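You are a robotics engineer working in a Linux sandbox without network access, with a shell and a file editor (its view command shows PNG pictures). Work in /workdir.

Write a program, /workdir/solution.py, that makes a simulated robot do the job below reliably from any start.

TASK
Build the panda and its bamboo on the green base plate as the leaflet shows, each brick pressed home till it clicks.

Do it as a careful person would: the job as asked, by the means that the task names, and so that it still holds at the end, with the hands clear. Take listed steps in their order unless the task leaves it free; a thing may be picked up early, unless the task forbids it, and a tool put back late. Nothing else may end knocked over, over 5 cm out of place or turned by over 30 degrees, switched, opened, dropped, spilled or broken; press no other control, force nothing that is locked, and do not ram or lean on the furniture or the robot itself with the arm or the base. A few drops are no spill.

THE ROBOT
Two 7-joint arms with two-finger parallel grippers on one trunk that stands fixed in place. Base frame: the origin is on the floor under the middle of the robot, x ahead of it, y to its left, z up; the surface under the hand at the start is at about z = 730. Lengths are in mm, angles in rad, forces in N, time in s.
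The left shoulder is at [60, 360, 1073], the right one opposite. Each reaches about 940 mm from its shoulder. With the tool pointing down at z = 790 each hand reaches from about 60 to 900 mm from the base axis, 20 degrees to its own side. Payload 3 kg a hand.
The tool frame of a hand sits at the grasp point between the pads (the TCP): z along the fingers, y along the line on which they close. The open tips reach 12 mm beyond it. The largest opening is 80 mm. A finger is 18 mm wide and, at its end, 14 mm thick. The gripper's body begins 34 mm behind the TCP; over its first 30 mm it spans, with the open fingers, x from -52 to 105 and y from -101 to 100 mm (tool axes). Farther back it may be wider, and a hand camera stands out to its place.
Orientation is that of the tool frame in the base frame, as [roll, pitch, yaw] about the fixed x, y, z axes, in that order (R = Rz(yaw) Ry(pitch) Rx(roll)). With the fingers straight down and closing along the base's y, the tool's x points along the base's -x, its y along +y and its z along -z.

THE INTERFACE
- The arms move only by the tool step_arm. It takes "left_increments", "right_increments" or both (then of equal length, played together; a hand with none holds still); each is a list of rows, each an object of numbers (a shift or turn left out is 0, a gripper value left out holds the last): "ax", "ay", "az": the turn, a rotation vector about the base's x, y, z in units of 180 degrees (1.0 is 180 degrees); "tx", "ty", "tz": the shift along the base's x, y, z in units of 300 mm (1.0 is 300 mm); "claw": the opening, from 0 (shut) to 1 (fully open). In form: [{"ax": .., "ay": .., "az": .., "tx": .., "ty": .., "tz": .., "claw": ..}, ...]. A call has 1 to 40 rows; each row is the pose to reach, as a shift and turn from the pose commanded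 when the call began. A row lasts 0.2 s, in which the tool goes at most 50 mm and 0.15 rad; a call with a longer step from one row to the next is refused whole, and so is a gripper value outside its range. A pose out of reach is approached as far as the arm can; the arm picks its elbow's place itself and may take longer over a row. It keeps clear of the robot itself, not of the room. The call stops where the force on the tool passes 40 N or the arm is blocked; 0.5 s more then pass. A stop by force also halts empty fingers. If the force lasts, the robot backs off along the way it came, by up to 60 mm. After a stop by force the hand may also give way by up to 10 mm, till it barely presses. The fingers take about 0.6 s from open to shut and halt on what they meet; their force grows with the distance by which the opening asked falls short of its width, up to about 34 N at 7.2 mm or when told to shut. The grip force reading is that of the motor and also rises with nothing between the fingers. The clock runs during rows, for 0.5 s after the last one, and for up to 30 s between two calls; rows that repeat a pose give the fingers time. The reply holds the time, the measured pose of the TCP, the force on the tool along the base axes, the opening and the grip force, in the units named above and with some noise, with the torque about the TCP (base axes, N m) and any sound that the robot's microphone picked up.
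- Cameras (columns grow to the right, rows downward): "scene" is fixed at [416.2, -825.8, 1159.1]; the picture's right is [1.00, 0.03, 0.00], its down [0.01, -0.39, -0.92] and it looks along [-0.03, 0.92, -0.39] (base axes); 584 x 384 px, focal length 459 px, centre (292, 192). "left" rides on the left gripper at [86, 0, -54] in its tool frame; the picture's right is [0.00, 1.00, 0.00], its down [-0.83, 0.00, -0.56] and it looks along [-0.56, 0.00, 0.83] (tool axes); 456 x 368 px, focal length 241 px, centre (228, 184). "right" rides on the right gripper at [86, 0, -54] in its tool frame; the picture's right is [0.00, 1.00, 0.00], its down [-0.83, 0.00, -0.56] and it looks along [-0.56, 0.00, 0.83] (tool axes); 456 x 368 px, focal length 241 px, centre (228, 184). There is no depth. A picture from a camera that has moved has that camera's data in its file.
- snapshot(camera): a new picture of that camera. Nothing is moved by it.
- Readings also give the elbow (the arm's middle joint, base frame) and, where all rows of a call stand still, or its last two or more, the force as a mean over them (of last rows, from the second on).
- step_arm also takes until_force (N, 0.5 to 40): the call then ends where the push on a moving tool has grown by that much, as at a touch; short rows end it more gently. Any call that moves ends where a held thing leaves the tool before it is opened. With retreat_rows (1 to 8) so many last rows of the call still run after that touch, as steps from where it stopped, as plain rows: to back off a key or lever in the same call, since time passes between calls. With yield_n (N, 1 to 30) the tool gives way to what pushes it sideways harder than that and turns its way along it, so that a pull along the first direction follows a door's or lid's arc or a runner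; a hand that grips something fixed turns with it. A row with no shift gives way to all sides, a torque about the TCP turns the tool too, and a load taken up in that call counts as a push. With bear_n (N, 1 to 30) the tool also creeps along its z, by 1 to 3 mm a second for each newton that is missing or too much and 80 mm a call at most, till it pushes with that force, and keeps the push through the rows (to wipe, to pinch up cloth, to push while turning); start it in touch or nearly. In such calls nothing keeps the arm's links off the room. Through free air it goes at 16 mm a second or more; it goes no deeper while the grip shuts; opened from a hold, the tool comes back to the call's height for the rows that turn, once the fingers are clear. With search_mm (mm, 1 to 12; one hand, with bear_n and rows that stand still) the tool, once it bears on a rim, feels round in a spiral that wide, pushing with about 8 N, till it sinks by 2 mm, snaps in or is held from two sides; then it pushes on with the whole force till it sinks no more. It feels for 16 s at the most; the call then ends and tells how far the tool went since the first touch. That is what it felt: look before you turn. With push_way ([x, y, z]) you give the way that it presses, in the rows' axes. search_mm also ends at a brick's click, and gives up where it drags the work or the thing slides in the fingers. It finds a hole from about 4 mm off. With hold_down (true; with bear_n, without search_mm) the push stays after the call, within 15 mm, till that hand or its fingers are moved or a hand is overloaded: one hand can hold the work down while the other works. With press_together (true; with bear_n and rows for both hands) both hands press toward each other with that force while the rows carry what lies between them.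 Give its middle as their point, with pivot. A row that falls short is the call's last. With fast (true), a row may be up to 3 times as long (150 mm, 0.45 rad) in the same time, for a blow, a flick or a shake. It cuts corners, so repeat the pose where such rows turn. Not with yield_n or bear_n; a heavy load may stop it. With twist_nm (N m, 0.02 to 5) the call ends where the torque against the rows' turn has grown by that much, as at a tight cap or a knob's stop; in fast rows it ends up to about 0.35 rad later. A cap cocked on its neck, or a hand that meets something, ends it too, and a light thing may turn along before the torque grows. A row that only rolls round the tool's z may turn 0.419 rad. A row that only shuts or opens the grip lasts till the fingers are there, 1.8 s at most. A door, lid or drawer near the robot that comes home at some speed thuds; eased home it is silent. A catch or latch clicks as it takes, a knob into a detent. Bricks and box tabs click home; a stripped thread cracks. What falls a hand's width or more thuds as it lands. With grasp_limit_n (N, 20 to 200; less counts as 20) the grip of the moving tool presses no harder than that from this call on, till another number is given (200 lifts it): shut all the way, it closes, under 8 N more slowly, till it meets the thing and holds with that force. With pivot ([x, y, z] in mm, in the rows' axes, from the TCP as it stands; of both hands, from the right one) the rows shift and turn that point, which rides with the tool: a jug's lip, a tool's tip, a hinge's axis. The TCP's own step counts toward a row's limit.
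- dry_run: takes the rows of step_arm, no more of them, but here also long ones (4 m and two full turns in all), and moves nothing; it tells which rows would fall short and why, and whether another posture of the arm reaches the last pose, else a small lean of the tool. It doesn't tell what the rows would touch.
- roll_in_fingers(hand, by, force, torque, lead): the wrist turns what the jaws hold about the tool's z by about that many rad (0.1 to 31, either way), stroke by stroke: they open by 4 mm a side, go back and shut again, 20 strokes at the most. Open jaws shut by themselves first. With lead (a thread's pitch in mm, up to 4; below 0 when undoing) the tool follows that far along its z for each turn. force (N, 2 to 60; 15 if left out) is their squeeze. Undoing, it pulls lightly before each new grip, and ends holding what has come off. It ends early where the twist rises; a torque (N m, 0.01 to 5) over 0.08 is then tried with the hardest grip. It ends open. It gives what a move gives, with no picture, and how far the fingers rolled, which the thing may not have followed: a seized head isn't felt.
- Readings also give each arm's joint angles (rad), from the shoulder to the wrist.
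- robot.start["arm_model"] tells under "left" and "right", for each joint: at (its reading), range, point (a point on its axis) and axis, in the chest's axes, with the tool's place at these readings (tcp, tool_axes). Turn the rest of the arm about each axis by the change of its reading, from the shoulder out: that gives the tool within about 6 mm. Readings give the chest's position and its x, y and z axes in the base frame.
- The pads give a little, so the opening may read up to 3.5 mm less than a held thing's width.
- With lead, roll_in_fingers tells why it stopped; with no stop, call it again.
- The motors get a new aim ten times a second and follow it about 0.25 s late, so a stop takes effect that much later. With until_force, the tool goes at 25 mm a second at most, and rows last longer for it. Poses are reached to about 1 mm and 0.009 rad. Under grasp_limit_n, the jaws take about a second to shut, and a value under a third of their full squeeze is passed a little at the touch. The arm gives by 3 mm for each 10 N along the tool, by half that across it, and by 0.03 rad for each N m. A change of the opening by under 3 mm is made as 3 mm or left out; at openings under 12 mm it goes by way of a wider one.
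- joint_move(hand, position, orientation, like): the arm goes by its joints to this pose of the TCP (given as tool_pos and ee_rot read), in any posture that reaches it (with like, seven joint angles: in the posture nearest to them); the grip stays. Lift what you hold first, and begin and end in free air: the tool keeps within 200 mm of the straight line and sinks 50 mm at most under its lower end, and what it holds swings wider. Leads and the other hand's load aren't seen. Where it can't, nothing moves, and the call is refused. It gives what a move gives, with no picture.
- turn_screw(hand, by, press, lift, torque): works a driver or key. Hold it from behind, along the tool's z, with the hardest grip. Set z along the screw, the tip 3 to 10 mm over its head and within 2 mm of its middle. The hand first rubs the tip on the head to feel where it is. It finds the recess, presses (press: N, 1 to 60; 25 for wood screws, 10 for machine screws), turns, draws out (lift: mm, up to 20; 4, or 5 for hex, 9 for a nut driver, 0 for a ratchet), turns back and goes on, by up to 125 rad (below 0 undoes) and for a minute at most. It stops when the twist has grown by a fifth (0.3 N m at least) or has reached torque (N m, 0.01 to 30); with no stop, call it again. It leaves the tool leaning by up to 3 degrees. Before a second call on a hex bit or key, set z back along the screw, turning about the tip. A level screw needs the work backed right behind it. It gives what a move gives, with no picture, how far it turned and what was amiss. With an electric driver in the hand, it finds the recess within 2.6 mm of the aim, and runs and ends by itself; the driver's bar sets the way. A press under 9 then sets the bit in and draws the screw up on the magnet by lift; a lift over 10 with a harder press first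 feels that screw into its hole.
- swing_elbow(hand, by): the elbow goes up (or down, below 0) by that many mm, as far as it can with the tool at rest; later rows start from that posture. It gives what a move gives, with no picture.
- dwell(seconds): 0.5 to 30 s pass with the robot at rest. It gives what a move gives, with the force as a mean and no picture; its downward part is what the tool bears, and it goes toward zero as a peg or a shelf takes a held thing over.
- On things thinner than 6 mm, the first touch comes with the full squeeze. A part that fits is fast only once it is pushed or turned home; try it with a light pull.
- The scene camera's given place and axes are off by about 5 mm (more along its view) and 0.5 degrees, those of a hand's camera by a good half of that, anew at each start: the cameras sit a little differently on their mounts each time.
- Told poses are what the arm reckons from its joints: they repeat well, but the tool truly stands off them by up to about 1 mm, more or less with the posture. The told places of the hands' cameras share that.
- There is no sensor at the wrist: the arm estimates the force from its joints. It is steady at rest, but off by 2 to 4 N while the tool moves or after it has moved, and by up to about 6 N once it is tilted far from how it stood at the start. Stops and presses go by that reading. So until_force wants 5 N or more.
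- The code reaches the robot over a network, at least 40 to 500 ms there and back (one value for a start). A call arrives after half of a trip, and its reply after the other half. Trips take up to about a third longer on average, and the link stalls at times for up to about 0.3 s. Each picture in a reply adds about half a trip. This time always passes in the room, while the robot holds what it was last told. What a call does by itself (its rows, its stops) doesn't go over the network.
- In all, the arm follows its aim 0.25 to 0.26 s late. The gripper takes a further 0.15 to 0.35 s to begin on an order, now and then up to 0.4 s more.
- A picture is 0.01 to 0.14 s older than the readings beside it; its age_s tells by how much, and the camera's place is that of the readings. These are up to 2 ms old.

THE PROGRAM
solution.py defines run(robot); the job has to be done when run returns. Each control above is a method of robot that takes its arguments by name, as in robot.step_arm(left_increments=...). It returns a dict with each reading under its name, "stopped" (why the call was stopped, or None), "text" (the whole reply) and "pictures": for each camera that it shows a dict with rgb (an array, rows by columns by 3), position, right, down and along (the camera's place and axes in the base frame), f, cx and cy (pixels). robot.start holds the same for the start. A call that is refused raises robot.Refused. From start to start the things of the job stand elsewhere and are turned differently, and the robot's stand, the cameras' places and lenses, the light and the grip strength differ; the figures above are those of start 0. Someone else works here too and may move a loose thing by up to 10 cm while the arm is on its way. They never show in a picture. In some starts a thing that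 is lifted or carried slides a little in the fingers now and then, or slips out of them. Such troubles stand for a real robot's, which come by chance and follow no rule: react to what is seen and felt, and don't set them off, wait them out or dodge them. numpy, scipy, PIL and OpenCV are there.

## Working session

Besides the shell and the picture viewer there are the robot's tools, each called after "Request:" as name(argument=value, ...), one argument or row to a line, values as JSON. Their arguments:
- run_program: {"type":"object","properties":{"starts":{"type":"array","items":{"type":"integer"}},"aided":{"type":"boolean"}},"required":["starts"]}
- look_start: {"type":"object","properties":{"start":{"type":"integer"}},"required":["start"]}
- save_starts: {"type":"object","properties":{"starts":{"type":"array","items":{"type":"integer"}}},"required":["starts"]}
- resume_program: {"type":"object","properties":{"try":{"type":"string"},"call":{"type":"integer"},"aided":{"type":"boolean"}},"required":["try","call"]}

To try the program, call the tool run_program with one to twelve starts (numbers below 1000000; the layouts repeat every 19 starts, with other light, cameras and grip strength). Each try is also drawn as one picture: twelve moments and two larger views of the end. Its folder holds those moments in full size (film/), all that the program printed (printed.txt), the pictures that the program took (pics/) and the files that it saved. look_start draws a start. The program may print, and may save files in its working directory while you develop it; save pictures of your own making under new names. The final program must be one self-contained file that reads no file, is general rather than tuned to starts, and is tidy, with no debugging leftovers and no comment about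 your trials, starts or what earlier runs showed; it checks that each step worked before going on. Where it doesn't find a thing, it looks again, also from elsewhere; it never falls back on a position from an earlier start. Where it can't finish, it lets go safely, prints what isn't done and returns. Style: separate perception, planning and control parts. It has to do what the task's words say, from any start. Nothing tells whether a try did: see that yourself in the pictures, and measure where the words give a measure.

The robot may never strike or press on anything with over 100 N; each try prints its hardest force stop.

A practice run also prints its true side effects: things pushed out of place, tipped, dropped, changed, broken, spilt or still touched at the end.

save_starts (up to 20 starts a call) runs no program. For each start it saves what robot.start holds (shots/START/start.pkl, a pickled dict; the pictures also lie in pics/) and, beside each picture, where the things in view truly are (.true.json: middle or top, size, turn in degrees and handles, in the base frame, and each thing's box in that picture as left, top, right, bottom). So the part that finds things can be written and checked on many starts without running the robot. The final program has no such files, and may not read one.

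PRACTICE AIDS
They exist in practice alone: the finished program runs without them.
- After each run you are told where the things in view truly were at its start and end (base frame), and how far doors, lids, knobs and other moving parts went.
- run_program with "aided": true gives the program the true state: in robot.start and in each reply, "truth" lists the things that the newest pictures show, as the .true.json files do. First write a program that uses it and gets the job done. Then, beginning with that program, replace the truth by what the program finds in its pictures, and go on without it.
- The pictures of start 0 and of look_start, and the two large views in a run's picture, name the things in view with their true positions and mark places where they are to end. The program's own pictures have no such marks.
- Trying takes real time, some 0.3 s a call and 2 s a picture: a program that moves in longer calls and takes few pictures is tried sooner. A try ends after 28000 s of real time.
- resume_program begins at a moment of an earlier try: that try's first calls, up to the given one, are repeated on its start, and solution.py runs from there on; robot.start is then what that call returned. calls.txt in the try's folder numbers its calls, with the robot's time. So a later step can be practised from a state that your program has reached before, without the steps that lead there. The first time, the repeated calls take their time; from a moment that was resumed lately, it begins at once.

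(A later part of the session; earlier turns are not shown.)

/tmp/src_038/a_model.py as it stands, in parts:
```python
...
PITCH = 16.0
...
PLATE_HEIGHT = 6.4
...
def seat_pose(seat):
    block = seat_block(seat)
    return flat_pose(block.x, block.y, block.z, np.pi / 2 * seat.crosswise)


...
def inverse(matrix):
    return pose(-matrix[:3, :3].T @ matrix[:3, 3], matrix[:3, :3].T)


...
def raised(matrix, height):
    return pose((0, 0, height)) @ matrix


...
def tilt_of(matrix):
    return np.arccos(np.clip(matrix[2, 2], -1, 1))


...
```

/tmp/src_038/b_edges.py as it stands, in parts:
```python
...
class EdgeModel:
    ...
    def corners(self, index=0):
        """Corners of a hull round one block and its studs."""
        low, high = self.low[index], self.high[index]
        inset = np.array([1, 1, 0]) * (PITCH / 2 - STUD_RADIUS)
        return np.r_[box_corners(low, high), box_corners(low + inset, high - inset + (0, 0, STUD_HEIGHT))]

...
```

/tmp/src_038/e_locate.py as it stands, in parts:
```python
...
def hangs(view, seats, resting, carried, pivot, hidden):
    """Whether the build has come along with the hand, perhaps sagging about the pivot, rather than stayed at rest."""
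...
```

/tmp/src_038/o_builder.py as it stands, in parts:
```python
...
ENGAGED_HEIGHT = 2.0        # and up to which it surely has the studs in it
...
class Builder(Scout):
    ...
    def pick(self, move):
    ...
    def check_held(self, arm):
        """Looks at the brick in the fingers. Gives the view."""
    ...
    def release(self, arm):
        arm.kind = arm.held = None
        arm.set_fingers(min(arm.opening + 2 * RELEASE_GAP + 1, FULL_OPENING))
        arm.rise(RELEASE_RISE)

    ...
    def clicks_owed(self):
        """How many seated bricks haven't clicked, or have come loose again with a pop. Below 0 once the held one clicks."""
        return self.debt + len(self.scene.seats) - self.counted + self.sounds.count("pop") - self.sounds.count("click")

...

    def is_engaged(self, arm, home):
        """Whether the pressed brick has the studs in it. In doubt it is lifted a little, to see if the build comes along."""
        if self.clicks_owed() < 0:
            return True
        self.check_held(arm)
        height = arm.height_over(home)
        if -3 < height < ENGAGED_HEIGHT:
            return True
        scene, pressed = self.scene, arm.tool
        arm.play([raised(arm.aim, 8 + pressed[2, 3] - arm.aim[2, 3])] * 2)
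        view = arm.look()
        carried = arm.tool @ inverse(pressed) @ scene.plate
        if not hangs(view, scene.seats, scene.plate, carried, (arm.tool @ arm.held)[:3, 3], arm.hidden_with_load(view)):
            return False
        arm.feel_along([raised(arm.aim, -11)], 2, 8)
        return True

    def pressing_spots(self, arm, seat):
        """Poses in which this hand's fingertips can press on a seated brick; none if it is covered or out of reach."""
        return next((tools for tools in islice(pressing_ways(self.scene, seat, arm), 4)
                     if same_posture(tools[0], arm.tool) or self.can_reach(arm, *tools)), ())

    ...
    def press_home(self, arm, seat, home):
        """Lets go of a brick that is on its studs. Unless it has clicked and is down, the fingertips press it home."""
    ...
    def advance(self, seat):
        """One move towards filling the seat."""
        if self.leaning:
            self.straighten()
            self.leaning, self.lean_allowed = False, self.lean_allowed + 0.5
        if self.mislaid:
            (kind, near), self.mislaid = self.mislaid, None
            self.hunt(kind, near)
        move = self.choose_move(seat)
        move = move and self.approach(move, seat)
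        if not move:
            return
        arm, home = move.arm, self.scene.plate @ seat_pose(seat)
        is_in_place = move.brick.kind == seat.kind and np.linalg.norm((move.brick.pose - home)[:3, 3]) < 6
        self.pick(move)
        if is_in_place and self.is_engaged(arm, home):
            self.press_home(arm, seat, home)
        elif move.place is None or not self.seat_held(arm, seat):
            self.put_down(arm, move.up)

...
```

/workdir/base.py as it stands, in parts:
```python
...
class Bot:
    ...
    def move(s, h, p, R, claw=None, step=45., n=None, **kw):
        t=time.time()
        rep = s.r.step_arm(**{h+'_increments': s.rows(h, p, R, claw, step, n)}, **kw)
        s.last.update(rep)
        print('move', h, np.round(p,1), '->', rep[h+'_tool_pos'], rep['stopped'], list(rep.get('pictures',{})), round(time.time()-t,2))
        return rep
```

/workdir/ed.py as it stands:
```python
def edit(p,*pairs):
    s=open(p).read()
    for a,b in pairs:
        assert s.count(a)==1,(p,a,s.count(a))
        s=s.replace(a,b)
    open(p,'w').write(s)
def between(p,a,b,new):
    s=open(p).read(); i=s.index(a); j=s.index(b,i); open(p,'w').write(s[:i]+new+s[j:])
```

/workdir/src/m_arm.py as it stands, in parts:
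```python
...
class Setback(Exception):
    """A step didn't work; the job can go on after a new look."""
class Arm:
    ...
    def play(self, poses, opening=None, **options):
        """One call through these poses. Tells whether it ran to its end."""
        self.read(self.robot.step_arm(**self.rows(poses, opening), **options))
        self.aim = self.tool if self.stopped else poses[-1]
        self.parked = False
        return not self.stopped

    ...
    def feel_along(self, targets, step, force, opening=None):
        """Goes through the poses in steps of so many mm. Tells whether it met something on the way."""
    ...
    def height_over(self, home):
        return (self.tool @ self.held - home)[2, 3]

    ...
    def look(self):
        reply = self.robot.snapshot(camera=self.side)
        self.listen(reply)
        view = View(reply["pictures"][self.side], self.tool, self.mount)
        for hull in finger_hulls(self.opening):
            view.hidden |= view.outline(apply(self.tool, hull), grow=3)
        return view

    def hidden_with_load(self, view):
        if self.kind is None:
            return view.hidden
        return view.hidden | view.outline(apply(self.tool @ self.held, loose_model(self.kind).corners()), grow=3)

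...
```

```bash
cd /workdir; python3 - <<'E'
from ed import *
between('src/o_builder.py','    def is_engaged(self, arm, home):','    def pressing_spots(','''    def takes_build_along(self, arm):
        """Lifts the held brick a little and looks if the build comes with it. If so, sets it back."""
        scene, before = self.scene, arm.tool
        arm.play([raised(arm.aim, 8 + before[2, 3] - arm.aim[2, 3])] * 2)
        view = arm.look()
        carried = arm.tool @ inverse(before) @ scene.plate
        if not hangs(view, scene.seats, scene.plate, carried, (arm.tool @ arm.held)[:3, 3], arm.hidden_with_load(view)):
            return False
        arm.feel_along([raised(arm.aim, -11)], 2, 8)
        return True

    def is_engaged(self, arm, home):
        """Whether the pressed brick has the studs in it."""
        if self.clicks_owed() < 0:
            return True
        self.check_held(arm)
        return -3 < arm.height_over(home) < ENGAGED_HEIGHT or self.takes_build_along(arm)

''')
edit('src/o_builder.py',('''        arm, home = move.arm, self.scene.plate @ seat_pose(seat)
        is_in_place = move.brick.kind == seat.kind and np.linalg.norm((move.brick.pose - home)[:3, 3]) < 6
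        self.pick(move)
        if is_in_place and self.is_engaged(arm, home):
            self.press_home(arm, seat, home)
''','''        arm, brick, home = move.arm, move.brick, self.scene.plate @ seat_pose(seat)
        is_in_place = brick.kind == seat.kind and np.linalg.norm((brick.pose - home)[:3, 3] / (PITCH + 6, PITCH + 6, 6)) < 1
        is_perched = brick.corners()[:, 2].min() > self.scene.level + PLATE_HEIGHT
        self.pick(move)
        if is_in_place and self.is_engaged(arm, home):
            self.press_home(arm, seat, home)
        elif is_perched and not is_in_place and self.takes_build_along(arm):
            self.release(arm)
            raise Setback("the build came along with the brick")
'''))
E
sed -n '/def takes_build_along/,/def pressing_spots/p' src/o_builder.py; ./mk.sh; cat ed.py
```

```text
    def takes_build_along(self, arm):
        """Lifts the held brick a little and looks if the build comes with it. If so, sets it back."""
        scene, before = self.scene, arm.tool
        arm.play([raised(arm.aim, 8 + before[2, 3] - arm.aim[2, 3])] * 2)
        view = arm.look()
        carried = arm.tool @ inverse(before) @ scene.plate
        if not hangs(view, scene.seats, scene.plate, carried, (arm.tool @ arm.held)[:3, 3], arm.hidden_with_load(view)):
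            return False
        arm.feel_along([raised(arm.aim, -11)], 2, 8)
        return True

    def is_engaged(self, arm, home):
        """Whether the pressed brick has the studs in it."""
        if self.clicks_owed() < 0:
            return True
        self.check_held(arm)
        return -3 < arm.height_over(home) < ENGAGED_HEIGHT or self.takes_build_along(arm)

    def pressing_spots(self, arm, seat):
def edit(p,*pairs):
    s=open(p).read()
    for a,b in pairs:
        assert s.count(a)==1,(p,a,s.count(a))
        s=s.replace(a,b)
    open(p,'w').write(s)
def between(p,a,b,new):
    s=open(p).read(); i=s.index(a); j=s.index(b,i); open(p,'w').write(s[:i]+new+s[j:])
```

```bash
cd /workdir; python3 - <<'E'
from ed import *
edit('src/o_builder.py',('''        is_in_place = brick.kind == seat.kind and np.linalg.norm((brick.pose - home)[:3, 3] / (PITCH + 6, PITCH + 6, 6)) < 1
''','''        is_in_place = (brick.kind == seat.kind and tilt_of(brick.pose) < 0.2
                       and np.linalg.norm((brick.pose - home)[:3, 3] / (PITCH + 6, PITCH + 6, 6)) < 1)
'''))
E
./mk.sh
```

```text
(no output)
```

Request:
run_program(
  starts=[144,145,146,147,148,149,150,151,152,153,154,155],
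)

```text
start 144: the program ran to its end; ended at 900 s after 486 calls; force stops 0; side effects: none; picture: runs/039_start144/film.png
truly, at the start (base frame, mm): green base plate middle [405.0, 86.0, 741.0], turned 91.0 degrees; white two-by-two brick middle [258.0, 516.0, 748.0], turned 55.0 degrees; black two-by-four brick middle [571.0, 181.0, 748.0], turned -6.0 degrees; black two-by-four brick middle [556.0, -2.0, 748.0], turned -106.0 degrees; white two-by-two building plate middle [492.0, 209.0, 741.0], turned -112.0 degrees; white two-by-two building plate middle [428.0, 376.0, 741.0], turned -65.0 degrees; white two-by-four brick middle [524.0, 500.0, 748.0], turned -30.0 degrees; black two-by-six brick middle [432.0, -62.0, 748.0], turned -116.0 degrees; white two-by-six brick middle [361.0, -209.0, 748.0], turned 178.0 degrees; white two-by-two brick middle [445.0, -279.0, 748.0], turned 20.0 degrees; black one-by-two brick middle [296.0, 86.0, 748.0], turned -14.0 degrees; white one-by-two brick middle [293.0, 201.0, 748.0], turned -137.0 degrees; white two-by-six brick middle [539.0, -243.0, 748.0], turned 157.0 degrees; black two-by-two brick middle [601.0, 75.0, 746.0], turned -56.0 degrees; black two-by-two brick middle [451.0, 504.0, 748.0], turned -33.0 degrees; green two-by-two brick middle [600.0, -123.0, 746.0], turned 141.0 degrees
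truly, at the end (base frame, mm): green base plate middle [394.0, 87.0, 741.0], turned 91.0 degrees; black two-by-four brick middle [394.0, 87.0, 754.0], turned 1.0 degrees; black two-by-four brick middle [395.0, 23.0, 754.0], turned 1.0 degrees; white two-by-two building plate middle [411.0, 23.0, 767.0], turned -89.0 degrees; white two-by-two building plate middle [410.0, 87.0, 767.0], turned -89.0 degrees; black two-by-six brick middle [379.0, 54.0, 792.0], turned -89.0 degrees; white two-by-six brick middle [379.0, 54.0, 812.0], turned 91.0 degrees; white one-by-two brick middle [378.0, 94.0, 831.0], turned -178.0 degrees; white two-by-six brick middle [379.0, 54.0, 850.0], turned 91.0 degrees; black two-by-two brick middle [378.0, 86.0, 869.0], turned -89.0 degrees; black two-by-two brick middle [380.0, 22.0, 869.0], turned -89.0 degrees; green two-by-two brick middle [408.0, 151.0, 793.0], turned -179.0 degrees; yellow two-by-two brick middle [408.0, 151.0, 773.0], turned -179.0 degrees; green two-by-two brick middle [408.0, 151.0, 754.0], turned -89.0 degrees; blue sock tray middle [460.0, 675.0, 750.0], turned 90.0 degrees; yellow sock middle [461.0, 721.0, 753.0], its own corners (two of the hem, then the upper outer ends) [[531.0, 725.0, 740.0], [437.0, 751.0, 756.0], [443.0, 714.0, 736.0], [438.0, 674.0, 738.0]], the middle of its top edge [494.0, 712.0, 767.0], 32% lying open

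start 145: the program ran to its end; ended at 717 s after 459 calls; force stops 0; side effects: none; picture: runs/039_start145/film.png
truly, at the start (base frame, mm): green base plate middle [471.0, -137.0, 741.0], turned -167.0 degrees; white two-by-two brick middle [449.0, 375.0, 747.0], turned 48.0 degrees; black two-by-four brick middle [650.0, -69.0, 748.0], turned -88.0 degrees; black two-by-four brick middle [727.0, -223.0, 748.0], turned -1.0 degrees; white two-by-two building plate middle [709.0, 169.0, 741.0], turned -13.0 degrees; white two-by-two building plate middle [541.0, 377.0, 740.0], turned -100.0 degrees; white two-by-four brick middle [694.0, 270.0, 748.0], turned 132.0 degrees; black two-by-six brick middle [448.0, 4.0, 748.0], turned 97.0 degrees; white two-by-six brick middle [512.0, -301.0, 748.0], turned -63.0 degrees; white two-by-two brick middle [496.0, -437.0, 748.0], turned -88.0 degrees; black one-by-two brick middle [569.0, 194.0, 748.0], turned -11.0 degrees; black one-by-two brick middle [737.0, 115.0, 748.0], turned 125.0 degrees; white one-by-two brick middle [397.0, 106.0, 748.0], turned 173.0 degrees; white one-by-two brick middle [392.0, 262.0, 748.0], turned -57.0 degrees; white two-by-six brick middle [670.0, -459.0, 748.0], turned -119.0 degrees; black two-by-two brick middle [411.0, -249.0, 748.0], turned 36.0 degrees
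truly, at the end (base frame, mm): green base plate middle [467.0, -134.0, 741.0], turned -168.0 degrees; black two-by-four brick middle [404.0, -147.0, 754.0], turned -78.0 degrees; black two-by-four brick middle [467.0, -134.0, 754.0], turned -78.0 degrees; white two-by-two building plate middle [407.0, -163.0, 767.0], turned 12.0 degrees; white two-by-two building plate middle [470.0, -150.0, 767.0], turned -168.0 degrees; white two-by-four brick middle [432.0, -125.0, 773.0], turned 12.0 degrees; black two-by-six brick middle [432.0, -125.0, 793.0], turned 12.0 degrees; white two-by-six brick middle [432.0, -125.0, 812.0], turned 12.0 degrees; white one-by-two brick middle [393.0, -133.0, 831.0], turned 102.0 degrees; white two-by-six brick middle [432.0, -125.0, 850.0], turned -168.0 degrees; black two-by-two brick middle [401.0, -132.0, 869.0], turned 102.0 degrees; black two-by-two brick middle [463.0, -118.0, 869.0], turned 12.0 degrees; green two-by-two brick middle [533.0, -136.0, 792.0], turned 12.0 degrees; yellow two-by-two brick middle [533.0, -136.0, 773.0], turned 102.0 degrees; green two-by-two brick middle [533.0, -136.0, 754.0], turned 12.0 degrees; yellow sock middle [605.0, 494.0, 755.0], its own corners (two of the hem, then the upper outer ends) [[626.0, 523.0, 737.0], [597.0, 446.0, 738.0], [611.0, 447.0, 746.0], [549.0, 469.0, 752.0]], the middle of its top edge [602.0, 521.0, 762.0], 31% lying open

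start 146: the program ran to its end; ended at 734 s after 441 calls; force stops 0; side effects: none; picture: runs/039_start146/film.png
truly, at the start (base frame, mm): green base plate middle [515.0, 146.0, 741.0], turned 70.0 degrees; white two-by-two brick middle [599.0, 518.0, 746.0], turned 123.0 degrees; black two-by-four brick middle [729.0, 262.0, 748.0], turned -27.0 degrees; black two-by-four brick middle [678.0, 26.0, 748.0], turned 134.0 degrees; white two-by-two building plate middle [640.0, 306.0, 741.0], turned 18.0 degrees; white two-by-two building plate middle [614.0, 444.0, 741.0], turned 26.0 degrees; white two-by-four brick middle [744.0, 497.0, 748.0], turned 0.0 degrees; black two-by-six brick middle [704.0, 112.0, 748.0], turned 4.0 degrees; white two-by-six brick middle [523.0, -306.0, 748.0], turned 85.0 degrees; white two-by-two brick middle [439.0, -266.0, 748.0], turned 165.0 degrees; black one-by-two brick middle [521.0, 456.0, 748.0], turned -142.0 degrees; black one-by-two brick middle [595.0, 288.0, 748.0], turned -106.0 degrees; white one-by-two brick middle [380.0, 86.0, 747.0], turned 145.0 degrees; white one-by-two brick middle [478.0, 348.0, 748.0], turned -176.0 degrees; white two-by-six brick middle [690.0, -267.0, 748.0], turned 2.0 degrees; black two-by-two brick middle [655.0, 195.0, 748.0], turned -153.0 degrees
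truly, at the end (base frame, mm): green base plate middle [511.0, 147.0, 741.0], turned 70.0 degrees; white two-by-two brick middle [485.0, 123.0, 831.0], turned 160.0 degrees; black two-by-four brick middle [511.0, 147.0, 754.0], turned -20.0 degrees; black two-by-four brick middle [489.0, 87.0, 754.0], turned 160.0 degrees; white two-by-two building plate middle [504.0, 82.0, 767.0], turned -20.0 degrees; white two-by-two building plate middle [526.0, 142.0, 767.0], turned 70.0 degrees; white two-by-four brick middle [485.0, 123.0, 773.0], turned -110.0 degrees; black two-by-six brick middle [485.0, 123.0, 793.0], turned -110.0 degrees; white two-by-six brick middle [485.0, 123.0, 850.0], turned 70.0 degrees; black one-by-two brick middle [493.0, 145.0, 831.0], turned 160.0 degrees; black one-by-two brick middle [477.0, 100.0, 831.0], turned 160.0 degrees; white one-by-two brick middle [471.0, 85.0, 831.0], turned 160.0 degrees; white one-by-two brick middle [498.0, 160.0, 831.0], turned 160.0 degrees; white two-by-six brick middle [485.0, 123.0, 812.0], turned 70.0 degrees; black two-by-two brick middle [474.0, 93.0, 869.0], turned 160.0 degrees; black two-by-two brick middle [496.0, 153.0, 869.0], turned 160.0 degrees

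start 147: the program ran to its end; ended at 778 s after 442 calls; force stops 0; side effects: none; picture: runs/039_start147/film.png
truly, at the start (base frame, mm): green base plate middle [600.0, -48.0, 741.0], turned -80.0 degrees; white two-by-two brick middle [622.0, 428.0, 746.0], turned 111.0 degrees; black two-by-four brick middle [485.0, 157.0, 748.0], turned 123.0 degrees; black two-by-four brick middle [740.0, 134.0, 748.0], turned 33.0 degrees; white two-by-two building plate middle [607.0, 166.0, 741.0], turned -36.0 degrees; white two-by-two building plate middle [629.0, 273.0, 741.0], turned 152.0 degrees; white two-by-four brick middle [763.0, 274.0, 748.0], turned 66.0 degrees; black two-by-six brick middle [747.0, -87.0, 748.0], turned 125.0 degrees; white two-by-six brick middle [484.0, -363.0, 748.0], turned 101.0 degrees; white two-by-two brick middle [592.0, -401.0, 748.0], turned 109.0 degrees; black one-by-two brick middle [483.0, 269.0, 748.0], turned -173.0 degrees; black one-by-two brick middle [449.0, -121.0, 748.0], turned -30.0 degrees; white one-by-two brick middle [562.0, 110.0, 748.0], turned 2.0 degrees; white one-by-two brick middle [472.0, 472.0, 742.0], turned 99.0 degrees; white two-by-six brick middle [720.0, -354.0, 748.0], turned 114.0 degrees; black two-by-two brick middle [753.0, 28.0, 748.0], turned 167.0 degrees
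truly, at the end (base frame, mm): green base plate middle [588.0, -45.0, 741.0], turned -79.0 degrees; white two-by-two brick middle [578.0, -79.0, 831.0], turned -169.0 degrees; black two-by-four brick middle [588.0, -45.0, 754.0], turned -169.0 degrees; black two-by-four brick middle [600.0, -107.0, 754.0], turned 11.0 degrees; white two-by-two building plate middle [616.0, -104.0, 767.0], turned 11.0 degrees; white two-by-two building plate middle [604.0, -42.0, 767.0], turned -169.0 degrees; white two-by-four brick middle [578.0, -79.0, 773.0], turned 101.0 degrees; black two-by-six brick middle [578.0, -79.0, 793.0], turned 101.0 degrees; white two-by-six brick middle [578.0, -79.0, 850.0], turned 101.0 degrees; white two-by-two brick middle [578.0, -79.0, 754.0], turned 101.0 degrees; white two-by-six brick middle [578.0, -79.0, 812.0], turned 101.0 degrees; black two-by-two brick middle [584.0, -111.0, 869.0], turned -169.0 degrees; black two-by-two brick middle [572.0, -48.0, 869.0], turned -79.0 degrees; green two-by-two brick middle [591.0, 21.0, 754.0], turned -169.0 degrees; yellow two-by-two brick middle [591.0, 21.0, 773.0], turned -79.0 degrees; green two-by-two brick middle [591.0, 21.0, 793.0], turned 11.0 degrees

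start 148: the program ran to its end; ended at 683 s after 400 calls; force stops 0; side effects: none; picture: runs/039_start148/film.png
truly, at the start (base frame, mm): green base plate middle [417.0, 97.0, 741.0], turned -116.0 degrees; white two-by-two brick middle [354.0, 363.0, 748.0], turned -106.0 degrees; black two-by-four brick middle [503.0, -99.0, 748.0], turned 101.0 degrees; black two-by-four brick middle [617.0, -167.0, 748.0], turned -27.0 degrees; white two-by-two building plate middle [690.0, 44.0, 741.0], turned 10.0 degrees; white two-by-two building plate middle [481.0, 406.0, 741.0], turned -88.0 degrees; white two-by-four brick middle [683.0, 293.0, 748.0], turned -130.0 degrees; black two-by-six brick middle [397.0, -95.0, 748.0], turned -161.0 degrees; white two-by-six brick middle [371.0, -273.0, 748.0], turned 101.0 degrees; white two-by-two brick middle [555.0, -270.0, 748.0], turned 127.0 degrees; black one-by-two brick middle [444.0, 347.0, 748.0], turned 103.0 degrees; black one-by-two brick middle [642.0, 228.0, 748.0], turned -174.0 degrees; white one-by-two brick middle [679.0, -151.0, 748.0], turned -78.0 degrees; white one-by-two brick middle [355.0, 435.0, 742.0], turned 148.0 degrees; white two-by-six brick middle [631.0, -359.0, 748.0], turned 78.0 degrees; black two-by-two brick middle [563.0, 76.0, 748.0], turned 105.0 degrees
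truly, at the end (base frame, mm): green base plate middle [405.0, 107.0, 741.0], turned -114.0 degrees; black two-by-four brick middle [379.0, 48.0, 754.0], turned -24.0 degrees; black two-by-four brick middle [405.0, 107.0, 754.0], turned -24.0 degrees; white two-by-two building plate middle [394.0, 42.0, 767.0], turned -23.0 degrees; white two-by-two building plate middle [419.0, 100.0, 767.0], turned 156.0 degrees; white two-by-four brick middle [377.0, 84.0, 773.0], turned -114.0 degrees; black two-by-six brick middle [377.0, 84.0, 793.0], turned 66.0 degrees; white two-by-six brick middle [378.0, 84.0, 812.0], turned 66.0 degrees; white two-by-two brick middle [378.0, 84.0, 831.0], turned 156.0 degrees; white two-by-six brick middle [378.0, 84.0, 850.0], turned 66.0 degrees; black two-by-two brick middle [391.0, 113.0, 869.0], turned 66.0 degrees; black two-by-two brick middle [365.0, 54.0, 870.0], turned 66.0 degrees; green two-by-two brick middle [445.0, 159.0, 754.0], turned -114.0 degrees; yellow two-by-two brick middle [446.0, 159.0, 773.0], turned -24.0 degrees; green two-by-two brick middle [446.0, 159.0, 793.0], turned -24.0 degrees; yellow sock middle [555.0, 544.0, 755.0], its own corners (two of the hem, then the upper outer ends) [[577.0, 572.0, 737.0], [548.0, 496.0, 738.0], [561.0, 497.0, 746.0], [499.0, 519.0, 752.0]], the middle of its top edge [552.0, 570.0, 762.0], 31% lying open

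start 149: the program ran to its end; ended at 983 s after 564 calls; force stops 0; side effects: none; picture: runs/039_start149/film.png
truly, at the start (base frame, mm): green base plate middle [505.0, 86.0, 741.0], turned 91.0 degrees; white two-by-two brick middle [572.0, 517.0, 748.0], turned -6.0 degrees; black two-by-four brick middle [514.0, 232.0, 748.0], turned 79.0 degrees; black two-by-four brick middle [375.0, 74.0, 748.0], turned 152.0 degrees; white two-by-two building plate middle [679.0, 133.0, 741.0], turned -179.0 degrees; white two-by-two building plate middle [476.0, 408.0, 741.0], turned -6.0 degrees; white two-by-four brick middle [675.0, 503.0, 748.0], turned -93.0 degrees; black two-by-six brick middle [607.0, 121.0, 748.0], turned 72.0 degrees; white two-by-six brick middle [385.0, -255.0, 748.0], turned -167.0 degrees; white two-by-two brick middle [556.0, -223.0, 748.0], turned 163.0 degrees; black one-by-two brick middle [407.0, 504.0, 748.0], turned 25.0 degrees; black one-by-two brick middle [663.0, 257.0, 748.0], turned -166.0 degrees; white one-by-two brick middle [324.0, 10.0, 746.0], turned 42.0 degrees; white one-by-two brick middle [524.0, 381.0, 748.0], turned 34.0 degrees; white two-by-six brick middle [644.0, -227.0, 748.0], turned 122.0 degrees; black two-by-two brick middle [587.0, -102.0, 748.0], turned -163.0 degrees
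truly, at the end (base frame, mm): green base plate middle [498.0, 83.0, 741.0], turned 90.0 degrees; black two-by-four brick middle [498.0, 83.0, 754.0], turned 0.0 degrees; white two-by-two building plate middle [514.0, 19.0, 767.0], turned -90.0 degrees; white two-by-two building plate middle [514.0, 83.0, 767.0], turned 0.0 degrees; white two-by-four brick middle [482.0, 51.0, 773.0], turned -90.0 degrees; black two-by-six brick middle [482.0, 51.0, 793.0], turned 90.0 degrees; white two-by-six brick middle [482.0, 51.0, 850.0], turned -90.0 degrees; white two-by-six brick middle [482.0, 51.0, 812.0], turned 90.0 degrees; black two-by-two brick middle [482.0, 19.0, 869.0], turned 180.0 degrees; black two-by-two brick middle [483.0, 83.0, 869.0], turned 0.0 degrees; green two-by-two brick middle [514.0, 147.0, 754.0], turned 90.0 degrees; yellow two-by-two brick middle [514.0, 147.0, 773.0], turned -90.0 degrees; green two-by-two brick middle [514.0, 147.0, 793.0], turned -90.0 degrees; yellow sock middle [555.0, 644.0, 755.0], its own corners (two of the hem, then the upper outer ends) [[577.0, 672.0, 737.0], [548.0, 596.0, 738.0], [561.0, 597.0, 746.0], [499.0, 619.0, 752.0]], the middle of its top edge [552.0, 670.0, 762.0], 31% lying open; blue sock tray middle [560.0, 675.0, 750.0], turned 90.0 degrees; yellow sock middle [561.0, 721.0, 753.0], its own corners (two of the hem, then the upper outer ends) [[631.0, 725.0, 740.0], [537.0, 751.0, 756.0], [543.0, 714.0, 736.0], [538.0, 674.0, 738.0]], the middle of its top edge [594.0, 712.0, 767.0], 32% lying open

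start 150: the program ran to its end; ended at 1122 s after 648 calls; force stops 0; side effects: none; picture: runs/039_start150/film.png
truly, at the start (base frame, mm): green base plate middle [574.0, 140.0, 741.0], turned 43.0 degrees; white two-by-two brick middle [609.0, 544.0, 742.0], turned 71.0 degrees; black two-by-four brick middle [648.0, 324.0, 748.0], turned 13.0 degrees; black two-by-four brick middle [610.0, -90.0, 748.0], turned 25.0 degrees; white two-by-two building plate middle [402.0, 291.0, 741.0], turned 104.0 degrees; white two-by-two building plate middle [445.0, 559.0, 735.0], turned -56.0 degrees; white two-by-four brick middle [739.0, 416.0, 748.0], turned -151.0 degrees; black two-by-six brick middle [514.0, -131.0, 748.0], turned -95.0 degrees; white two-by-six brick middle [429.0, -194.0, 748.0], turned 149.0 degrees; white two-by-two brick middle [467.0, -283.0, 748.0], turned -36.0 degrees; black one-by-two brick middle [500.0, 469.0, 748.0], turned -117.0 degrees; black one-by-two brick middle [704.0, 141.0, 748.0], turned -25.0 degrees; white one-by-two brick middle [666.0, 18.0, 748.0], turned -113.0 degrees; white one-by-two brick middle [481.0, 351.0, 748.0], turned 28.0 degrees; white two-by-six brick middle [648.0, -275.0, 748.0], turned 80.0 degrees; black two-by-two brick middle [437.0, -22.0, 748.0], turned -146.0 degrees
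truly, at the end (base frame, mm): green base plate middle [574.0, 139.0, 741.0], turned 45.0 degrees; white two-by-two brick middle [608.0, 150.0, 754.0], turned 45.0 degrees; black two-by-four brick middle [619.0, 184.0, 754.0], turned 135.0 degrees; black two-by-four brick middle [574.0, 139.0, 754.0], turned -45.0 degrees; white two-by-two building plate middle [608.0, 195.0, 767.0], turned 135.0 degrees; white two-by-two building plate middle [562.0, 150.0, 767.0], turned -135.0 degrees; white two-by-four brick middle [608.0, 150.0, 773.0], turned -135.0 degrees; black two-by-six brick middle [608.0, 150.0, 793.0], turned -135.0 degrees; white two-by-six brick middle [608.0, 150.0, 812.0], turned -135.0 degrees; white two-by-two brick middle [607.0, 150.0, 831.0], turned 45.0 degrees; black one-by-two brick middle [624.0, 167.0, 831.0], turned 135.0 degrees; black one-by-two brick middle [590.0, 133.0, 831.0], turned -45.0 degrees; white one-by-two brick middle [636.0, 179.0, 831.0], turned -45.0 degrees; white one-by-two brick middle [579.0, 122.0, 831.0], turned -45.0 degrees; white two-by-six brick middle [607.0, 150.0, 850.0], turned 45.0 degrees; black two-by-two brick middle [630.0, 173.0, 869.0], turned -135.0 degrees
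Setback: the brick slipped out of the fingers.

start 151: the program ran to its end; ended at 940 s after 537 calls; force stops 0; side effects: none; picture: runs/039_start151/film.png
truly, at the start (base frame, mm): green base plate middle [397.0, 105.0, 741.0], turned 151.0 degrees; white two-by-two brick middle [299.0, 423.0, 748.0], turned 85.0 degrees; black two-by-four brick middle [537.0, 269.0, 748.0], turned 32.0 degrees; black two-by-four brick middle [447.0, -19.0, 748.0], turned 147.0 degrees; white two-by-two building plate middle [371.0, 324.0, 741.0], turned 69.0 degrees; white two-by-two building plate middle [436.0, 342.0, 741.0], turned -162.0 degrees; white two-by-four brick middle [638.0, 385.0, 748.0], turned -88.0 degrees; black two-by-six brick middle [554.0, 90.0, 748.0], turned -61.0 degrees; white two-by-six brick middle [528.0, -304.0, 748.0], turned -168.0 degrees; white two-by-two brick middle [319.0, -164.0, 748.0], turned -97.0 degrees; black one-by-two brick middle [527.0, 520.0, 748.0], turned -109.0 degrees; black one-by-two brick middle [415.0, 223.0, 748.0], turned -111.0 degrees; white one-by-two brick middle [449.0, -142.0, 748.0], turned 7.0 degrees; white one-by-two brick middle [463.0, 510.0, 748.0], turned 146.0 degrees; white two-by-six brick middle [628.0, -285.0, 748.0], turned -86.0 degrees; black two-by-two brick middle [293.0, -44.0, 748.0], turned 178.0 degrees
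truly, at the end (base frame, mm): green base plate middle [401.0, 132.0, 741.0], turned 152.0 degrees; white two-by-two brick middle [422.0, 102.0, 831.0], turned 62.0 degrees; black two-by-four brick middle [401.0, 132.0, 754.0], turned 62.0 degrees; black two-by-four brick middle [457.0, 101.0, 754.0], turned 62.0 degrees; white two-by-two building plate middle [465.0, 115.0, 767.0], turned 62.0 degrees; white two-by-two building plate middle [409.0, 146.0, 767.0], turned -118.0 degrees; white two-by-four brick middle [422.0, 103.0, 773.0], turned -28.0 degrees; black two-by-six brick middle [422.0, 102.0, 792.0], turned -28.0 degrees; white two-by-six brick middle [422.0, 102.0, 812.0], turned -28.0 degrees; white two-by-two brick middle [422.0, 103.0, 754.0], turned -118.0 degrees; black one-by-two brick middle [400.0, 114.0, 831.0], turned 62.0 degrees; black one-by-two brick middle [443.0, 91.0, 831.0], turned -118.0 degrees; white one-by-two brick middle [457.0, 83.0, 831.0], turned 61.0 degrees; white one-by-two brick middle [386.0, 121.0, 831.0], turned -118.0 degrees; white two-by-six brick middle [422.0, 102.0, 850.0], turned -28.0 degrees; black two-by-two brick middle [450.0, 87.0, 869.0], turned 152.0 degrees

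start 152: the program ran to its end; ended at 629 s after 417 calls; force stops 0; side effects: none; picture: runs/039_start152/film.png
truly, at the start (base frame, mm): green base plate middle [515.0, 54.0, 741.0], turned 80.0 degrees; white two-by-two brick middle [341.0, 533.0, 742.0], turned 34.0 degrees; black two-by-four brick middle [335.0, 52.0, 748.0], turned -112.0 degrees; black two-by-four brick middle [626.0, -9.0, 748.0], turned 160.0 degrees; white two-by-two building plate middle [651.0, 280.0, 739.0], turned 8.0 degrees; white two-by-two building plate middle [522.0, 477.0, 740.0], turned -57.0 degrees; white two-by-four brick middle [611.0, 463.0, 748.0], turned -60.0 degrees; black two-by-six brick middle [428.0, -160.0, 748.0], turned -89.0 degrees; white two-by-six brick middle [356.0, -230.0, 748.0], turned -91.0 degrees; white two-by-two brick middle [391.0, -334.0, 748.0], turned 122.0 degrees; black one-by-two brick middle [492.0, 410.0, 748.0], turned 35.0 degrees; black one-by-two brick middle [412.0, 199.0, 748.0], turned 119.0 degrees; white one-by-two brick middle [378.0, -141.0, 748.0], turned 130.0 degrees; white one-by-two brick middle [300.0, 387.0, 748.0], turned 78.0 degrees; white two-by-six brick middle [613.0, -287.0, 748.0], turned 73.0 degrees; black two-by-two brick middle [288.0, -137.0, 748.0], turned 76.0 degrees
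truly, at the end (base frame, mm): green base plate middle [510.0, 62.0, 741.0], turned 81.0 degrees; white two-by-two brick middle [489.0, 32.0, 831.0], turned -9.0 degrees; black two-by-four brick middle [510.0, 62.0, 754.0], turned 171.0 degrees; black two-by-four brick middle [500.0, -2.0, 754.0], turned 171.0 degrees; white two-by-two building plate middle [516.0, -4.0, 767.0], turned -9.0 degrees; white two-by-two building plate middle [526.0, 59.0, 767.0], turned -99.0 degrees; white two-by-four brick middle [490.0, 32.0, 773.0], turned -99.0 degrees; black two-by-six brick middle [489.0, 32.0, 792.0], turned -99.0 degrees; white two-by-six brick middle [489.0, 32.0, 812.0], turned -99.0 degrees; white two-by-two brick middle [490.0, 32.0, 754.0], turned 171.0 degrees; white two-by-six brick middle [489.0, 32.0, 850.0], turned 81.0 degrees; black two-by-two brick middle [484.0, 1.0, 869.0], turned 81.0 degrees; black two-by-two brick middle [494.0, 64.0, 869.0], turned -9.0 degrees; green two-by-two brick middle [536.0, 122.0, 754.0], turned 81.0 degrees; yellow two-by-two brick middle [536.0, 122.0, 773.0], turned 171.0 degrees; green two-by-two brick middle [536.0, 122.0, 793.0], turned -9.0 degrees

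start 153: the program ran to its end; ended at 839 s after 422 calls; force stops 0; side effects: none; picture: runs/039_start153/film.png
truly, at the start (base frame, mm): green base plate middle [483.0, 117.0, 741.0], turned -82.0 degrees; white two-by-two brick middle [560.0, 287.0, 748.0], turned -79.0 degrees; black two-by-four brick middle [651.0, 195.0, 748.0], turned 17.0 degrees; black two-by-four brick middle [404.0, -40.0, 748.0], turned 45.0 degrees; white two-by-two building plate middle [689.0, 73.0, 741.0], turned -130.0 degrees; white two-by-two building plate middle [351.0, 478.0, 740.0], turned 133.0 degrees; white two-by-four brick middle [660.0, 371.0, 748.0], turned -1.0 degrees; black two-by-six brick middle [556.0, -110.0, 748.0], turned 177.0 degrees; white two-by-six brick middle [481.0, -214.0, 748.0], turned 76.0 degrees; white two-by-two brick middle [509.0, -321.0, 748.0], turned -146.0 degrees; black one-by-two brick middle [355.0, 320.0, 748.0], turned 146.0 degrees; black one-by-two brick middle [390.0, 77.0, 748.0], turned 129.0 degrees; white one-by-two brick middle [339.0, -268.0, 748.0], turned 171.0 degrees; white one-by-two brick middle [380.0, 421.0, 748.0], turned -9.0 degrees; white two-by-six brick middle [648.0, -309.0, 748.0], turned -64.0 degrees; black two-by-two brick middle [610.0, 71.0, 748.0], turned 86.0 degrees
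truly, at the end (base frame, mm): green base plate middle [475.0, 123.0, 741.0], turned -81.0 degrees; white two-by-two brick middle [464.0, 89.0, 754.0], turned -81.0 degrees; black two-by-four brick middle [475.0, 123.0, 754.0], turned 9.0 degrees; black two-by-four brick middle [485.0, 60.0, 754.0], turned 9.0 degrees; white two-by-two building plate middle [501.0, 63.0, 767.0], turned -81.0 degrees; white two-by-two building plate middle [491.0, 126.0, 767.0], turned 99.0 degrees; white two-by-four brick middle [464.0, 89.0, 773.0], turned -81.0 degrees; black two-by-six brick middle [464.0, 89.0, 793.0], turned -81.0 degrees; white two-by-six brick middle [464.0, 89.0, 812.0], turned 99.0 degrees; white two-by-two brick middle [464.0, 89.0, 831.0], turned -81.0 degrees; white one-by-two brick middle [470.0, 50.0, 831.0], turned 9.0 degrees; white two-by-six brick middle [464.0, 89.0, 850.0], turned -81.0 degrees; black two-by-two brick middle [469.0, 58.0, 869.0], turned 99.0 degrees; black two-by-two brick middle [459.0, 121.0, 869.0], turned 99.0 degrees; green two-by-two brick middle [481.0, 189.0, 754.0], turned 99.0 degrees; yellow two-by-two brick middle [481.0, 189.0, 773.0], turned -81.0 degrees
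Setback: the brick slipped out of the fingers.

start 154: the program ran to its end; ended at 672 s after 453 calls; force stops 0; side effects: none; picture: runs/039_start154/film.png
truly, at the start (base frame, mm): green base plate middle [526.0, 31.0, 741.0], turned -93.0 degrees; white two-by-two brick middle [600.0, 330.0, 748.0], turned -42.0 degrees; black two-by-four brick middle [397.0, 206.0, 748.0], turned 57.0 degrees; black two-by-four brick middle [672.0, 13.0, 748.0], turned -34.0 degrees; white two-by-two building plate middle [547.0, 198.0, 741.0], turned -107.0 degrees; white two-by-two building plate middle [420.0, 423.0, 741.0], turned -6.0 degrees; white two-by-four brick middle [661.0, 370.0, 748.0], turned 78.0 degrees; black two-by-six brick middle [418.0, -75.0, 748.0], turned 83.0 degrees; white two-by-six brick middle [456.0, -352.0, 748.0], turned 55.0 degrees; white two-by-two brick middle [545.0, -281.0, 748.0], turned 79.0 degrees; black one-by-two brick middle [461.0, 485.0, 742.0], turned -99.0 degrees; black one-by-two brick middle [651.0, 117.0, 748.0], turned 58.0 degrees; white one-by-two brick middle [581.0, -186.0, 748.0], turned 133.0 degrees; white one-by-two brick middle [478.0, 370.0, 748.0], turned 161.0 degrees; white two-by-six brick middle [677.0, -386.0, 748.0], turned -7.0 degrees; black two-by-two brick middle [749.0, 19.0, 746.0], turned -73.0 degrees
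truly, at the end (base frame, mm): green base plate middle [515.0, 34.0, 741.0], turned -93.0 degrees; white two-by-two brick middle [497.0, 3.0, 754.0], turned -93.0 degrees; black two-by-four brick middle [515.0, 34.0, 754.0], turned -3.0 degrees; black two-by-four brick middle [511.0, -30.0, 754.0], turned -3.0 degrees; white two-by-two building plate middle [527.0, -31.0, 767.0], turned -93.0 degrees; white two-by-two building plate middle [531.0, 33.0, 767.0], turned -3.0 degrees; white two-by-four brick middle [497.0, 3.0, 773.0], turned 87.0 degrees; black two-by-six brick middle [497.0, 3.0, 793.0], turned 87.0 degrees; white two-by-six brick middle [497.0, 3.0, 812.0], turned 87.0 degrees; white two-by-two brick middle [497.0, 3.0, 831.0], turned 87.0 degrees; black one-by-two brick middle [498.0, 27.0, 831.0], turned 177.0 degrees; black one-by-two brick middle [495.0, -21.0, 831.0], turned -4.0 degrees; white one-by-two brick middle [494.0, -37.0, 831.0], turned 177.0 degrees; white one-by-two brick middle [499.0, 43.0, 831.0], turned 177.0 degrees; white two-by-six brick middle [497.0, 3.0, 850.0], turned 87.0 degrees; black two-by-two brick middle [498.0, 35.0, 869.0], turned 177.0 degrees

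start 155: the program ran to its end; ended at 656 s after 449 calls; force stops 0; side effects: none; picture: runs/039_start155/film.png
truly, at the start (base frame, mm): green base plate middle [484.0, -49.0, 741.0], turned 157.0 degrees; white two-by-two brick middle [411.0, 344.0, 748.0], turned -122.0 degrees; black two-by-four brick middle [457.0, 182.0, 748.0], turned 73.0 degrees; black two-by-four brick middle [718.0, -171.0, 748.0], turned 10.0 degrees; white two-by-two building plate middle [691.0, 160.0, 741.0], turned -124.0 degrees; white two-by-two building plate middle [402.0, 419.0, 741.0], turned -40.0 degrees; white two-by-four brick middle [680.0, 395.0, 748.0], turned -40.0 degrees; black two-by-six brick middle [413.0, -173.0, 748.0], turned -174.0 degrees; white two-by-six brick middle [594.0, -395.0, 748.0], turned 106.0 degrees; black one-by-two brick middle [535.0, 315.0, 748.0], turned -98.0 degrees; black one-by-two brick middle [449.0, 65.0, 748.0], turned -90.0 degrees; white one-by-two brick middle [638.0, 56.0, 748.0], turned -107.0 degrees; white one-by-two brick middle [577.0, 310.0, 748.0], turned -124.0 degrees; white two-by-six brick middle [690.0, -383.0, 748.0], turned 117.0 degrees; black two-by-two brick middle [720.0, 26.0, 748.0], turned -57.0 degrees; black two-by-two brick middle [522.0, 437.0, 745.0], turned -55.0 degrees
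truly, at the end (base frame, mm): green base plate middle [475.0, -50.0, 741.0], turned 159.0 degrees; white two-by-two brick middle [499.0, -76.0, 831.0], turned -111.0 degrees; black two-by-four brick middle [535.0, -73.0, 754.0], turned 69.0 degrees; black two-by-four brick middle [475.0, -50.0, 754.0], turned 69.0 degrees; white two-by-two building plate middle [541.0, -58.0, 767.0], turned 159.0 degrees; white two-by-two building plate middle [481.0, -35.0, 767.0], turned -21.0 degrees; white two-by-four brick middle [499.0, -77.0, 773.0], turned -21.0 degrees; black two-by-six brick middle [499.0, -76.0, 793.0], turned 159.0 degrees; white two-by-six brick middle [499.0, -76.0, 812.0], turned 159.0 degrees; white one-by-two brick middle [462.0, -62.0, 831.0], turned -111.0 degrees; white two-by-six brick middle [499.0, -76.0, 850.0], turned 159.0 degrees; black two-by-two brick middle [529.0, -88.0, 869.0], turned -111.0 degrees; black two-by-two brick middle [470.0, -65.0, 869.0], turned -112.0 degrees; green two-by-two brick middle [422.0, -12.0, 754.0], turned 69.0 degrees; yellow two-by-two brick middle [422.0, -12.0, 773.0], turned -112.0 degrees; green two-by-two brick middle [422.0, -12.0, 792.0], turned -22.0 degrees
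```

```bash
cd /workdir; ./st 039; ./net 039; grep -h " ramp " runs/039*/log.txt | sed 's/.*\[//; s/\]//' | awk '{print int($3/2)*2}' | sort -n | uniq -c | tr '\n' ';'; grep -c pop runs/039*/log.txt | tr '\n' ' '
```

```text
039_start144
 0 W2x2 R p(-0.7 0.4 5) HANGF p(-2 0.6 4.2) HANGF CLICK p(1.3 0 -0.1) 62s
 1 B2x4 R NONE EXT R CLICK p(0.5 -0.3 0.3) 63s
 4 W2x2p L slid(-0.2 -2.7 0.1) down L slid(-0.2 -1.7 0) p(0.8 -0 0.4) CLICK k[4]-0.3 57s
12 W1x2 L-reloc down L slid(0 -1.4 -0) p(-1.6 -0.6 4.3) HANGF p(-2.2 -0.7 4.6) HANGF p(0.6 0.6 0.7) CLICK k[12]-0.1 85s
18 G2x2 R-reloc down L CLICK p(0.1 -0.3 0.6) LEAN[-0 -0] 63s
19 E2x2
039_start145
10 B1x2 L LEAN[-0.8 0.2] CLICK p(-1.8 0.1 -0) 20s
12 W1x2 L POP p(-0.9 -0.4 4.1) HANGF CLICK p(-1.3 1.1 -0.3) k[12]-0.1 LEAN[0.1 0.2] k[12]0.3 CLICK k[11]0.2 70s
14 B2x2 R NONE EXT R CLICK p(-0.2 -0.2 0) 44s
18 G2x2 R CLICK p(-0.7 -0.4 0.2) LEAN[-0.1 -0] 25s
19 E2x2
039_start146
 0 W2x2 SHUTIN R-reloc down R CLICK p(0.1 -0.3 0.2) 56s
10 B1x2 L slid(0 -1.4 0.1) LEAN[-0.8 -0] CLICK p(-0.4 0.5 0.1) 21s
11 W1x2 R slid(0 -1.5 0.1) LEAN[0.7 -0.2] p(-0.4 -0.6 5.4) HANGF p(-1.5 0.1 5) HANGF CLICK p(0.4 -0.1 0.6) 44s
17 O2x2 L p(-1.1 0.3 4.6) HANGF p(-1.4 -0.3 4.5) HANGF CLICK p(0.7 -0.4 0.7) 39s
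18 G2x2 L CLICK p(0.5 0.4 0.4) LEAN[0 0] 25s
19 E2x2
039_start147
10 B1x2 L LEAN[-0.7 -0.1] p(-0.8 0 3.1) slid(1.6 -1 -0) HANGF LEAN[-0.7 0.1] CLICK p(-1.2 0.5 -0.4) 33s
11 W1x2 L p(-1.1 -0.3 4.2) HANGF p(-1.7 0.2 4.4) HANGF CLICK p(0.3 0.1 0.3) 40s
18 G2x2 L p(-1.3 -0.1 4.3) HANGF p(-1.6 0.2 4.7) HANGF CLICK p(1 0.2 0.8) LEAN[-0.2 0.1] 49s
19 E2x2
039_start148
10 B1x2 L LEAN[-0.8 0.1] CLICK p(-0.7 0 -0.8) 22s
13 W2x6 R p(-0.3 0.5 2.4) r1.6 r0.3 slid(0 -1.6 0.5) HANGT p(-0.8 -0.2 -4.1) CLICK k[13]0.1 46s
15 B2x2 L p(0.3 -1.1 4.1) HANGF p(-1.4 -1.1 4.4) HANGF LEAN[-0 -0.9] CLICK p(1.2 0.1 0.6) 37s
18 G2x2 R down L CLICK p(0.8 0.1 0) LEAN[-0 -0.1] 60s
19 E2x2
039_start149
 0 W2x2 SHUTIN R-reloc down R CLICK p(0.2 -0.4 0.4) POP CLICK k[0]0.3 70s
14 B2x2 L p(-0.8 -0.1 4.6) HANGF p(-1.6 -0.4 4.4) HANGF p(0.3 0.2 4.1) HANGF CLICK p(-0.4 0.6 0.3) 58s
16 G2x2 L p(-0.4 -0.5 3.8) HANGF p(-2 -0.7 4.3) HANGF p(-0.2 0.3 4.6) HANGF p(0.2 0.9 4) HANGF CLICK p(-0.4 -0.4 -0.2) 72s
17 O2x2 L p(-0.2 -0.8 4.1) HANGF p(-1.3 0 3.5) HANGF p(1 -0.4 4.4) HANGF p(0.5 0.4 4.5) HANGF p(-0.8 -1.7 5.3) HANGF p(-1.8 0.4 4.3) HANGF p(0.8 -0.3 4.1) HANGF down L CLICK p(0.3 -0.1 -0.1) 135s
18 G2x2 L p(0 0.2 3.9) HANGF CLICK p(-0.3 0.2 0.3) LEAN[0 -0.1] 40s
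19 E2x2
039_start150
 6 B2x6 L p(-0.8 0.2 4.7) r4.7 r4.7 r4.5 r4.3 HANGF p(-1.6 -0.6 4.8) r4.8 r4.7 r4.8 r4.7 HANGF CLICK p(0.2 0.2 0.1) 57s
 9 B1x2 L !brick slipped out of the EXT L-reloc down EXT L-reloc down EXT L CLICK p(-0.3 -0 -0) POP CLICK k[9]-0.1 206s
12 W1x2 L p(0 0.3 3.9) HANGF p(-1.3 -0.2 3.6) HANGF CLICK p(0.9 -0.1 0.2) 45s
13 W2x6 R p(0.2 0.2 3.8) r3.2 r2.4 POP r2.1 POP r1 CLICK k k k[13]0.3 LEAN[-0.1 0] k k k[13]0.2 111s
16 G2x2 L p(0.5 0.6 4.1) HANGF slid(0.8 4.1 0) p(-1.5 0.4 4.1) HANGF p(1.4 0.3 4) HANGF CLICK p(-0.3 1 0) 54s
18 G2x2 L p(0.1 1.4 4) HANGF p(-1.4 1 4.4) HANGF p(1.8 1 4.4) HANGF p(0.1 2 4.3) HANGF p(0.7 -0.5 4.2) HANGF p(-1.7 1.4 4) HANGF p(2 0.2 4.3) HANGF down L CLICK p(0.1 -0.1 0.3) LEAN[-0.1 -0.1] 121s
19 E2x2
039_start151
10 B1x2 L-reloc down L CLICK p(-0.7 -0 0) POP CLICK k[10]-0.1 61s
13 W2x6 R-reloc down L p(-0.5 -0.2 3.1) r2.2 r1 slid(0.2 -0.5 14.5) CLICK k[13]0.0 70s
14 B2x2 L slid(-0.2 -1.4 0) p(-0.7 -0.4 4.1) HANGF p(-1.3 0.2 3.9) HANGF p(0.8 0.7 3.8) HANGF p(-1 0.9 3.8) HANGF p(-1.1 -1.2 4.2) HANGF p(-3.2 0.6 4.1) HANGF p(1.5 -0.1 3.6) HANGF down L p(0.2 -0.2 0.3) CLICK k[14]-0.1 121s
15 B2x2 L LEAN[-0.3 0.6] CLICK p(-0.3 -0.5 0.9) 24s
17 O2x2 L p(-0.6 0.1 4.9) HANGF p(-1.7 -0.2 5.1) HANGF CLICK p(0.9 -0.1 0.6) 40s
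18 G2x2 L slid(0.5 2.5 -0) p(0.4 -0.2 0.5) CLICK k[18]-0.8 LEAN[0 0] 42s
19 E2x2
039_start152
 8 W2x2 L p(-0.6 0.1 4.1) HANGF p(-1.5 0.5 3.9) HANGF CLICK p(0.5 -0.3 0) 35s
10 B1x2 L POP CLICK p(-0 0.4 0.2) k[10]0.2 LEAN[-0.1 -0] k[10]0.1 CLICK k[9]-0.1 54s
13 W2x6 R-reloc down R p(-0.1 -0.3 2.9) r2.5 r2.1 r1.8 r1.1 slid(-0.3 -0.2 -23) CLICK k[13]0.4 51s
18 G2x2 L CLICK p(0.7 0.1 0.3) LEAN[-0.1 0.1] 24s
19 E2x2
039_start153
 9 B1x2 R slid(2.2 -3.2 -0) down R slid(-0.1 -1.4 0) CLICK p(-0.3 -0.4 1.1) 47s
11 W1x2 L !brick slipped out of the EXT L slid(-0.1 -1.6 0) CLICK p(1.2 -0 -0.3) POP CLICK k[11]-0.1 93s
18 G2x2 L CLICK p(0.5 0.6 -0.3) LEAN[0 0] 31s
19 E2x2
039_start154
 7 W2x6 R p(-0.7 1.5 4.4) r4.4 r4.2 r4.2 r4 HANGF p(-0.6 0.2 2.7) r2.6 r2.3 r2 r1.6 slid(-0.1 -0.2 -19.6) CLICK k[7]-0.1 55s
 9 B1x2 R LEAN[0.7 0.2] CLICK p(-1.3 -1 -0.2) 19s
10 B1x2 L LEAN[-0.8 0.2] CLICK p(-0.8 0.7 -0.1) 25s
16 G2x2 L slid(-1.7 -1.1 0) p(-0.1 -1 3.9) HANGF p(-1.1 -0.7 4.1) HANGF p(0.6 -0.6 4.1) HANGF CLICK p(0.4 1.6 0.2) 43s
18 G2x2 R-reloc down L p(-0.8 1.2 3.8) HANGF p(-1.5 0.1 4.2) HANGF p(1.2 -0.2 4.3) HANGF CLICK p(-0 0.9 0.2) LEAN[-0 0] 77s
19 E2x2
039_start155
12 W1x2 L p(-1.4 0.1 3.7) HANGF p(-2.1 -0 3.9) HANGF p(-0.3 0.3 0.1) CLICK k[12]-0.1 46s
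13 W2x6 R LEAN[-0.7 0.2] p(-0.2 -0.4 3) r2.9 r2.1 r1.6 r0.8 slid(-0 -0.2 -13) CLICK k[13]0.0 41s
14 B2x2 R p(-1.5 -0.2 5.1) HANGF p(-2.4 -0.8 5.1) HANGF CLICK p(0.2 0.1 0.8) 34s
18 G2x2 L p(-0.5 -0 0.6) CLICK k[18]-0.1 LEAN[0 -0.1] 35s
19 E2x2
039_start144 . . . . . . . . . . . . . . . . . . . . pops 0
039_start145 . . . . . . . . . . . . . . . . . . . . pops 1
039_start146 . . . . . . . . . . . . . . . . . . . . pops 0
039_start147 . . . . . . . . . . . . . . . . . . . . pops 0
039_start148 . . . . . . . . . . . . . . . . . . . . pops 0
039_start149 . . . . . . . . . . . . . . . . . . . . pops 1
039_start150 . . . . . . . . . . . . . . -2 -2 -2 -2 -2 -2 pops 3
039_start151 . . . . . . . . . . . . . . . . . . . . pops 1
039_start152 . . . . . . . . . . . . . . . . . . . . pops 1
039_start153 . . . . . . . . . . . . . . . . . . . . pops 1
039_start154 . . . . . . . . . . . . . . . . . . . . pops 0
039_start155 . . . . . . . . . . . . . . . . . . . . pops 0
      9 8;     21 10;      4 12;      7 14;     15 16;      7 18;      8 20;      1 22;      1 24;runs/039_start144/log.txt:0 runs/039_start145/log.txt:2 runs/039_start146/log.txt:0 runs/039_start147/log.txt:0 runs/039_start148/log.txt:0 runs/039_start149/log.txt:2 runs/039_start150/log.txt:6 runs/039_start151/log.txt:2 runs/039_start152/log.txt:2 runs/039_start153/log.txt:2 runs/039_start154/log.txt:0 runs/039_start155/log.txt:0 
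```

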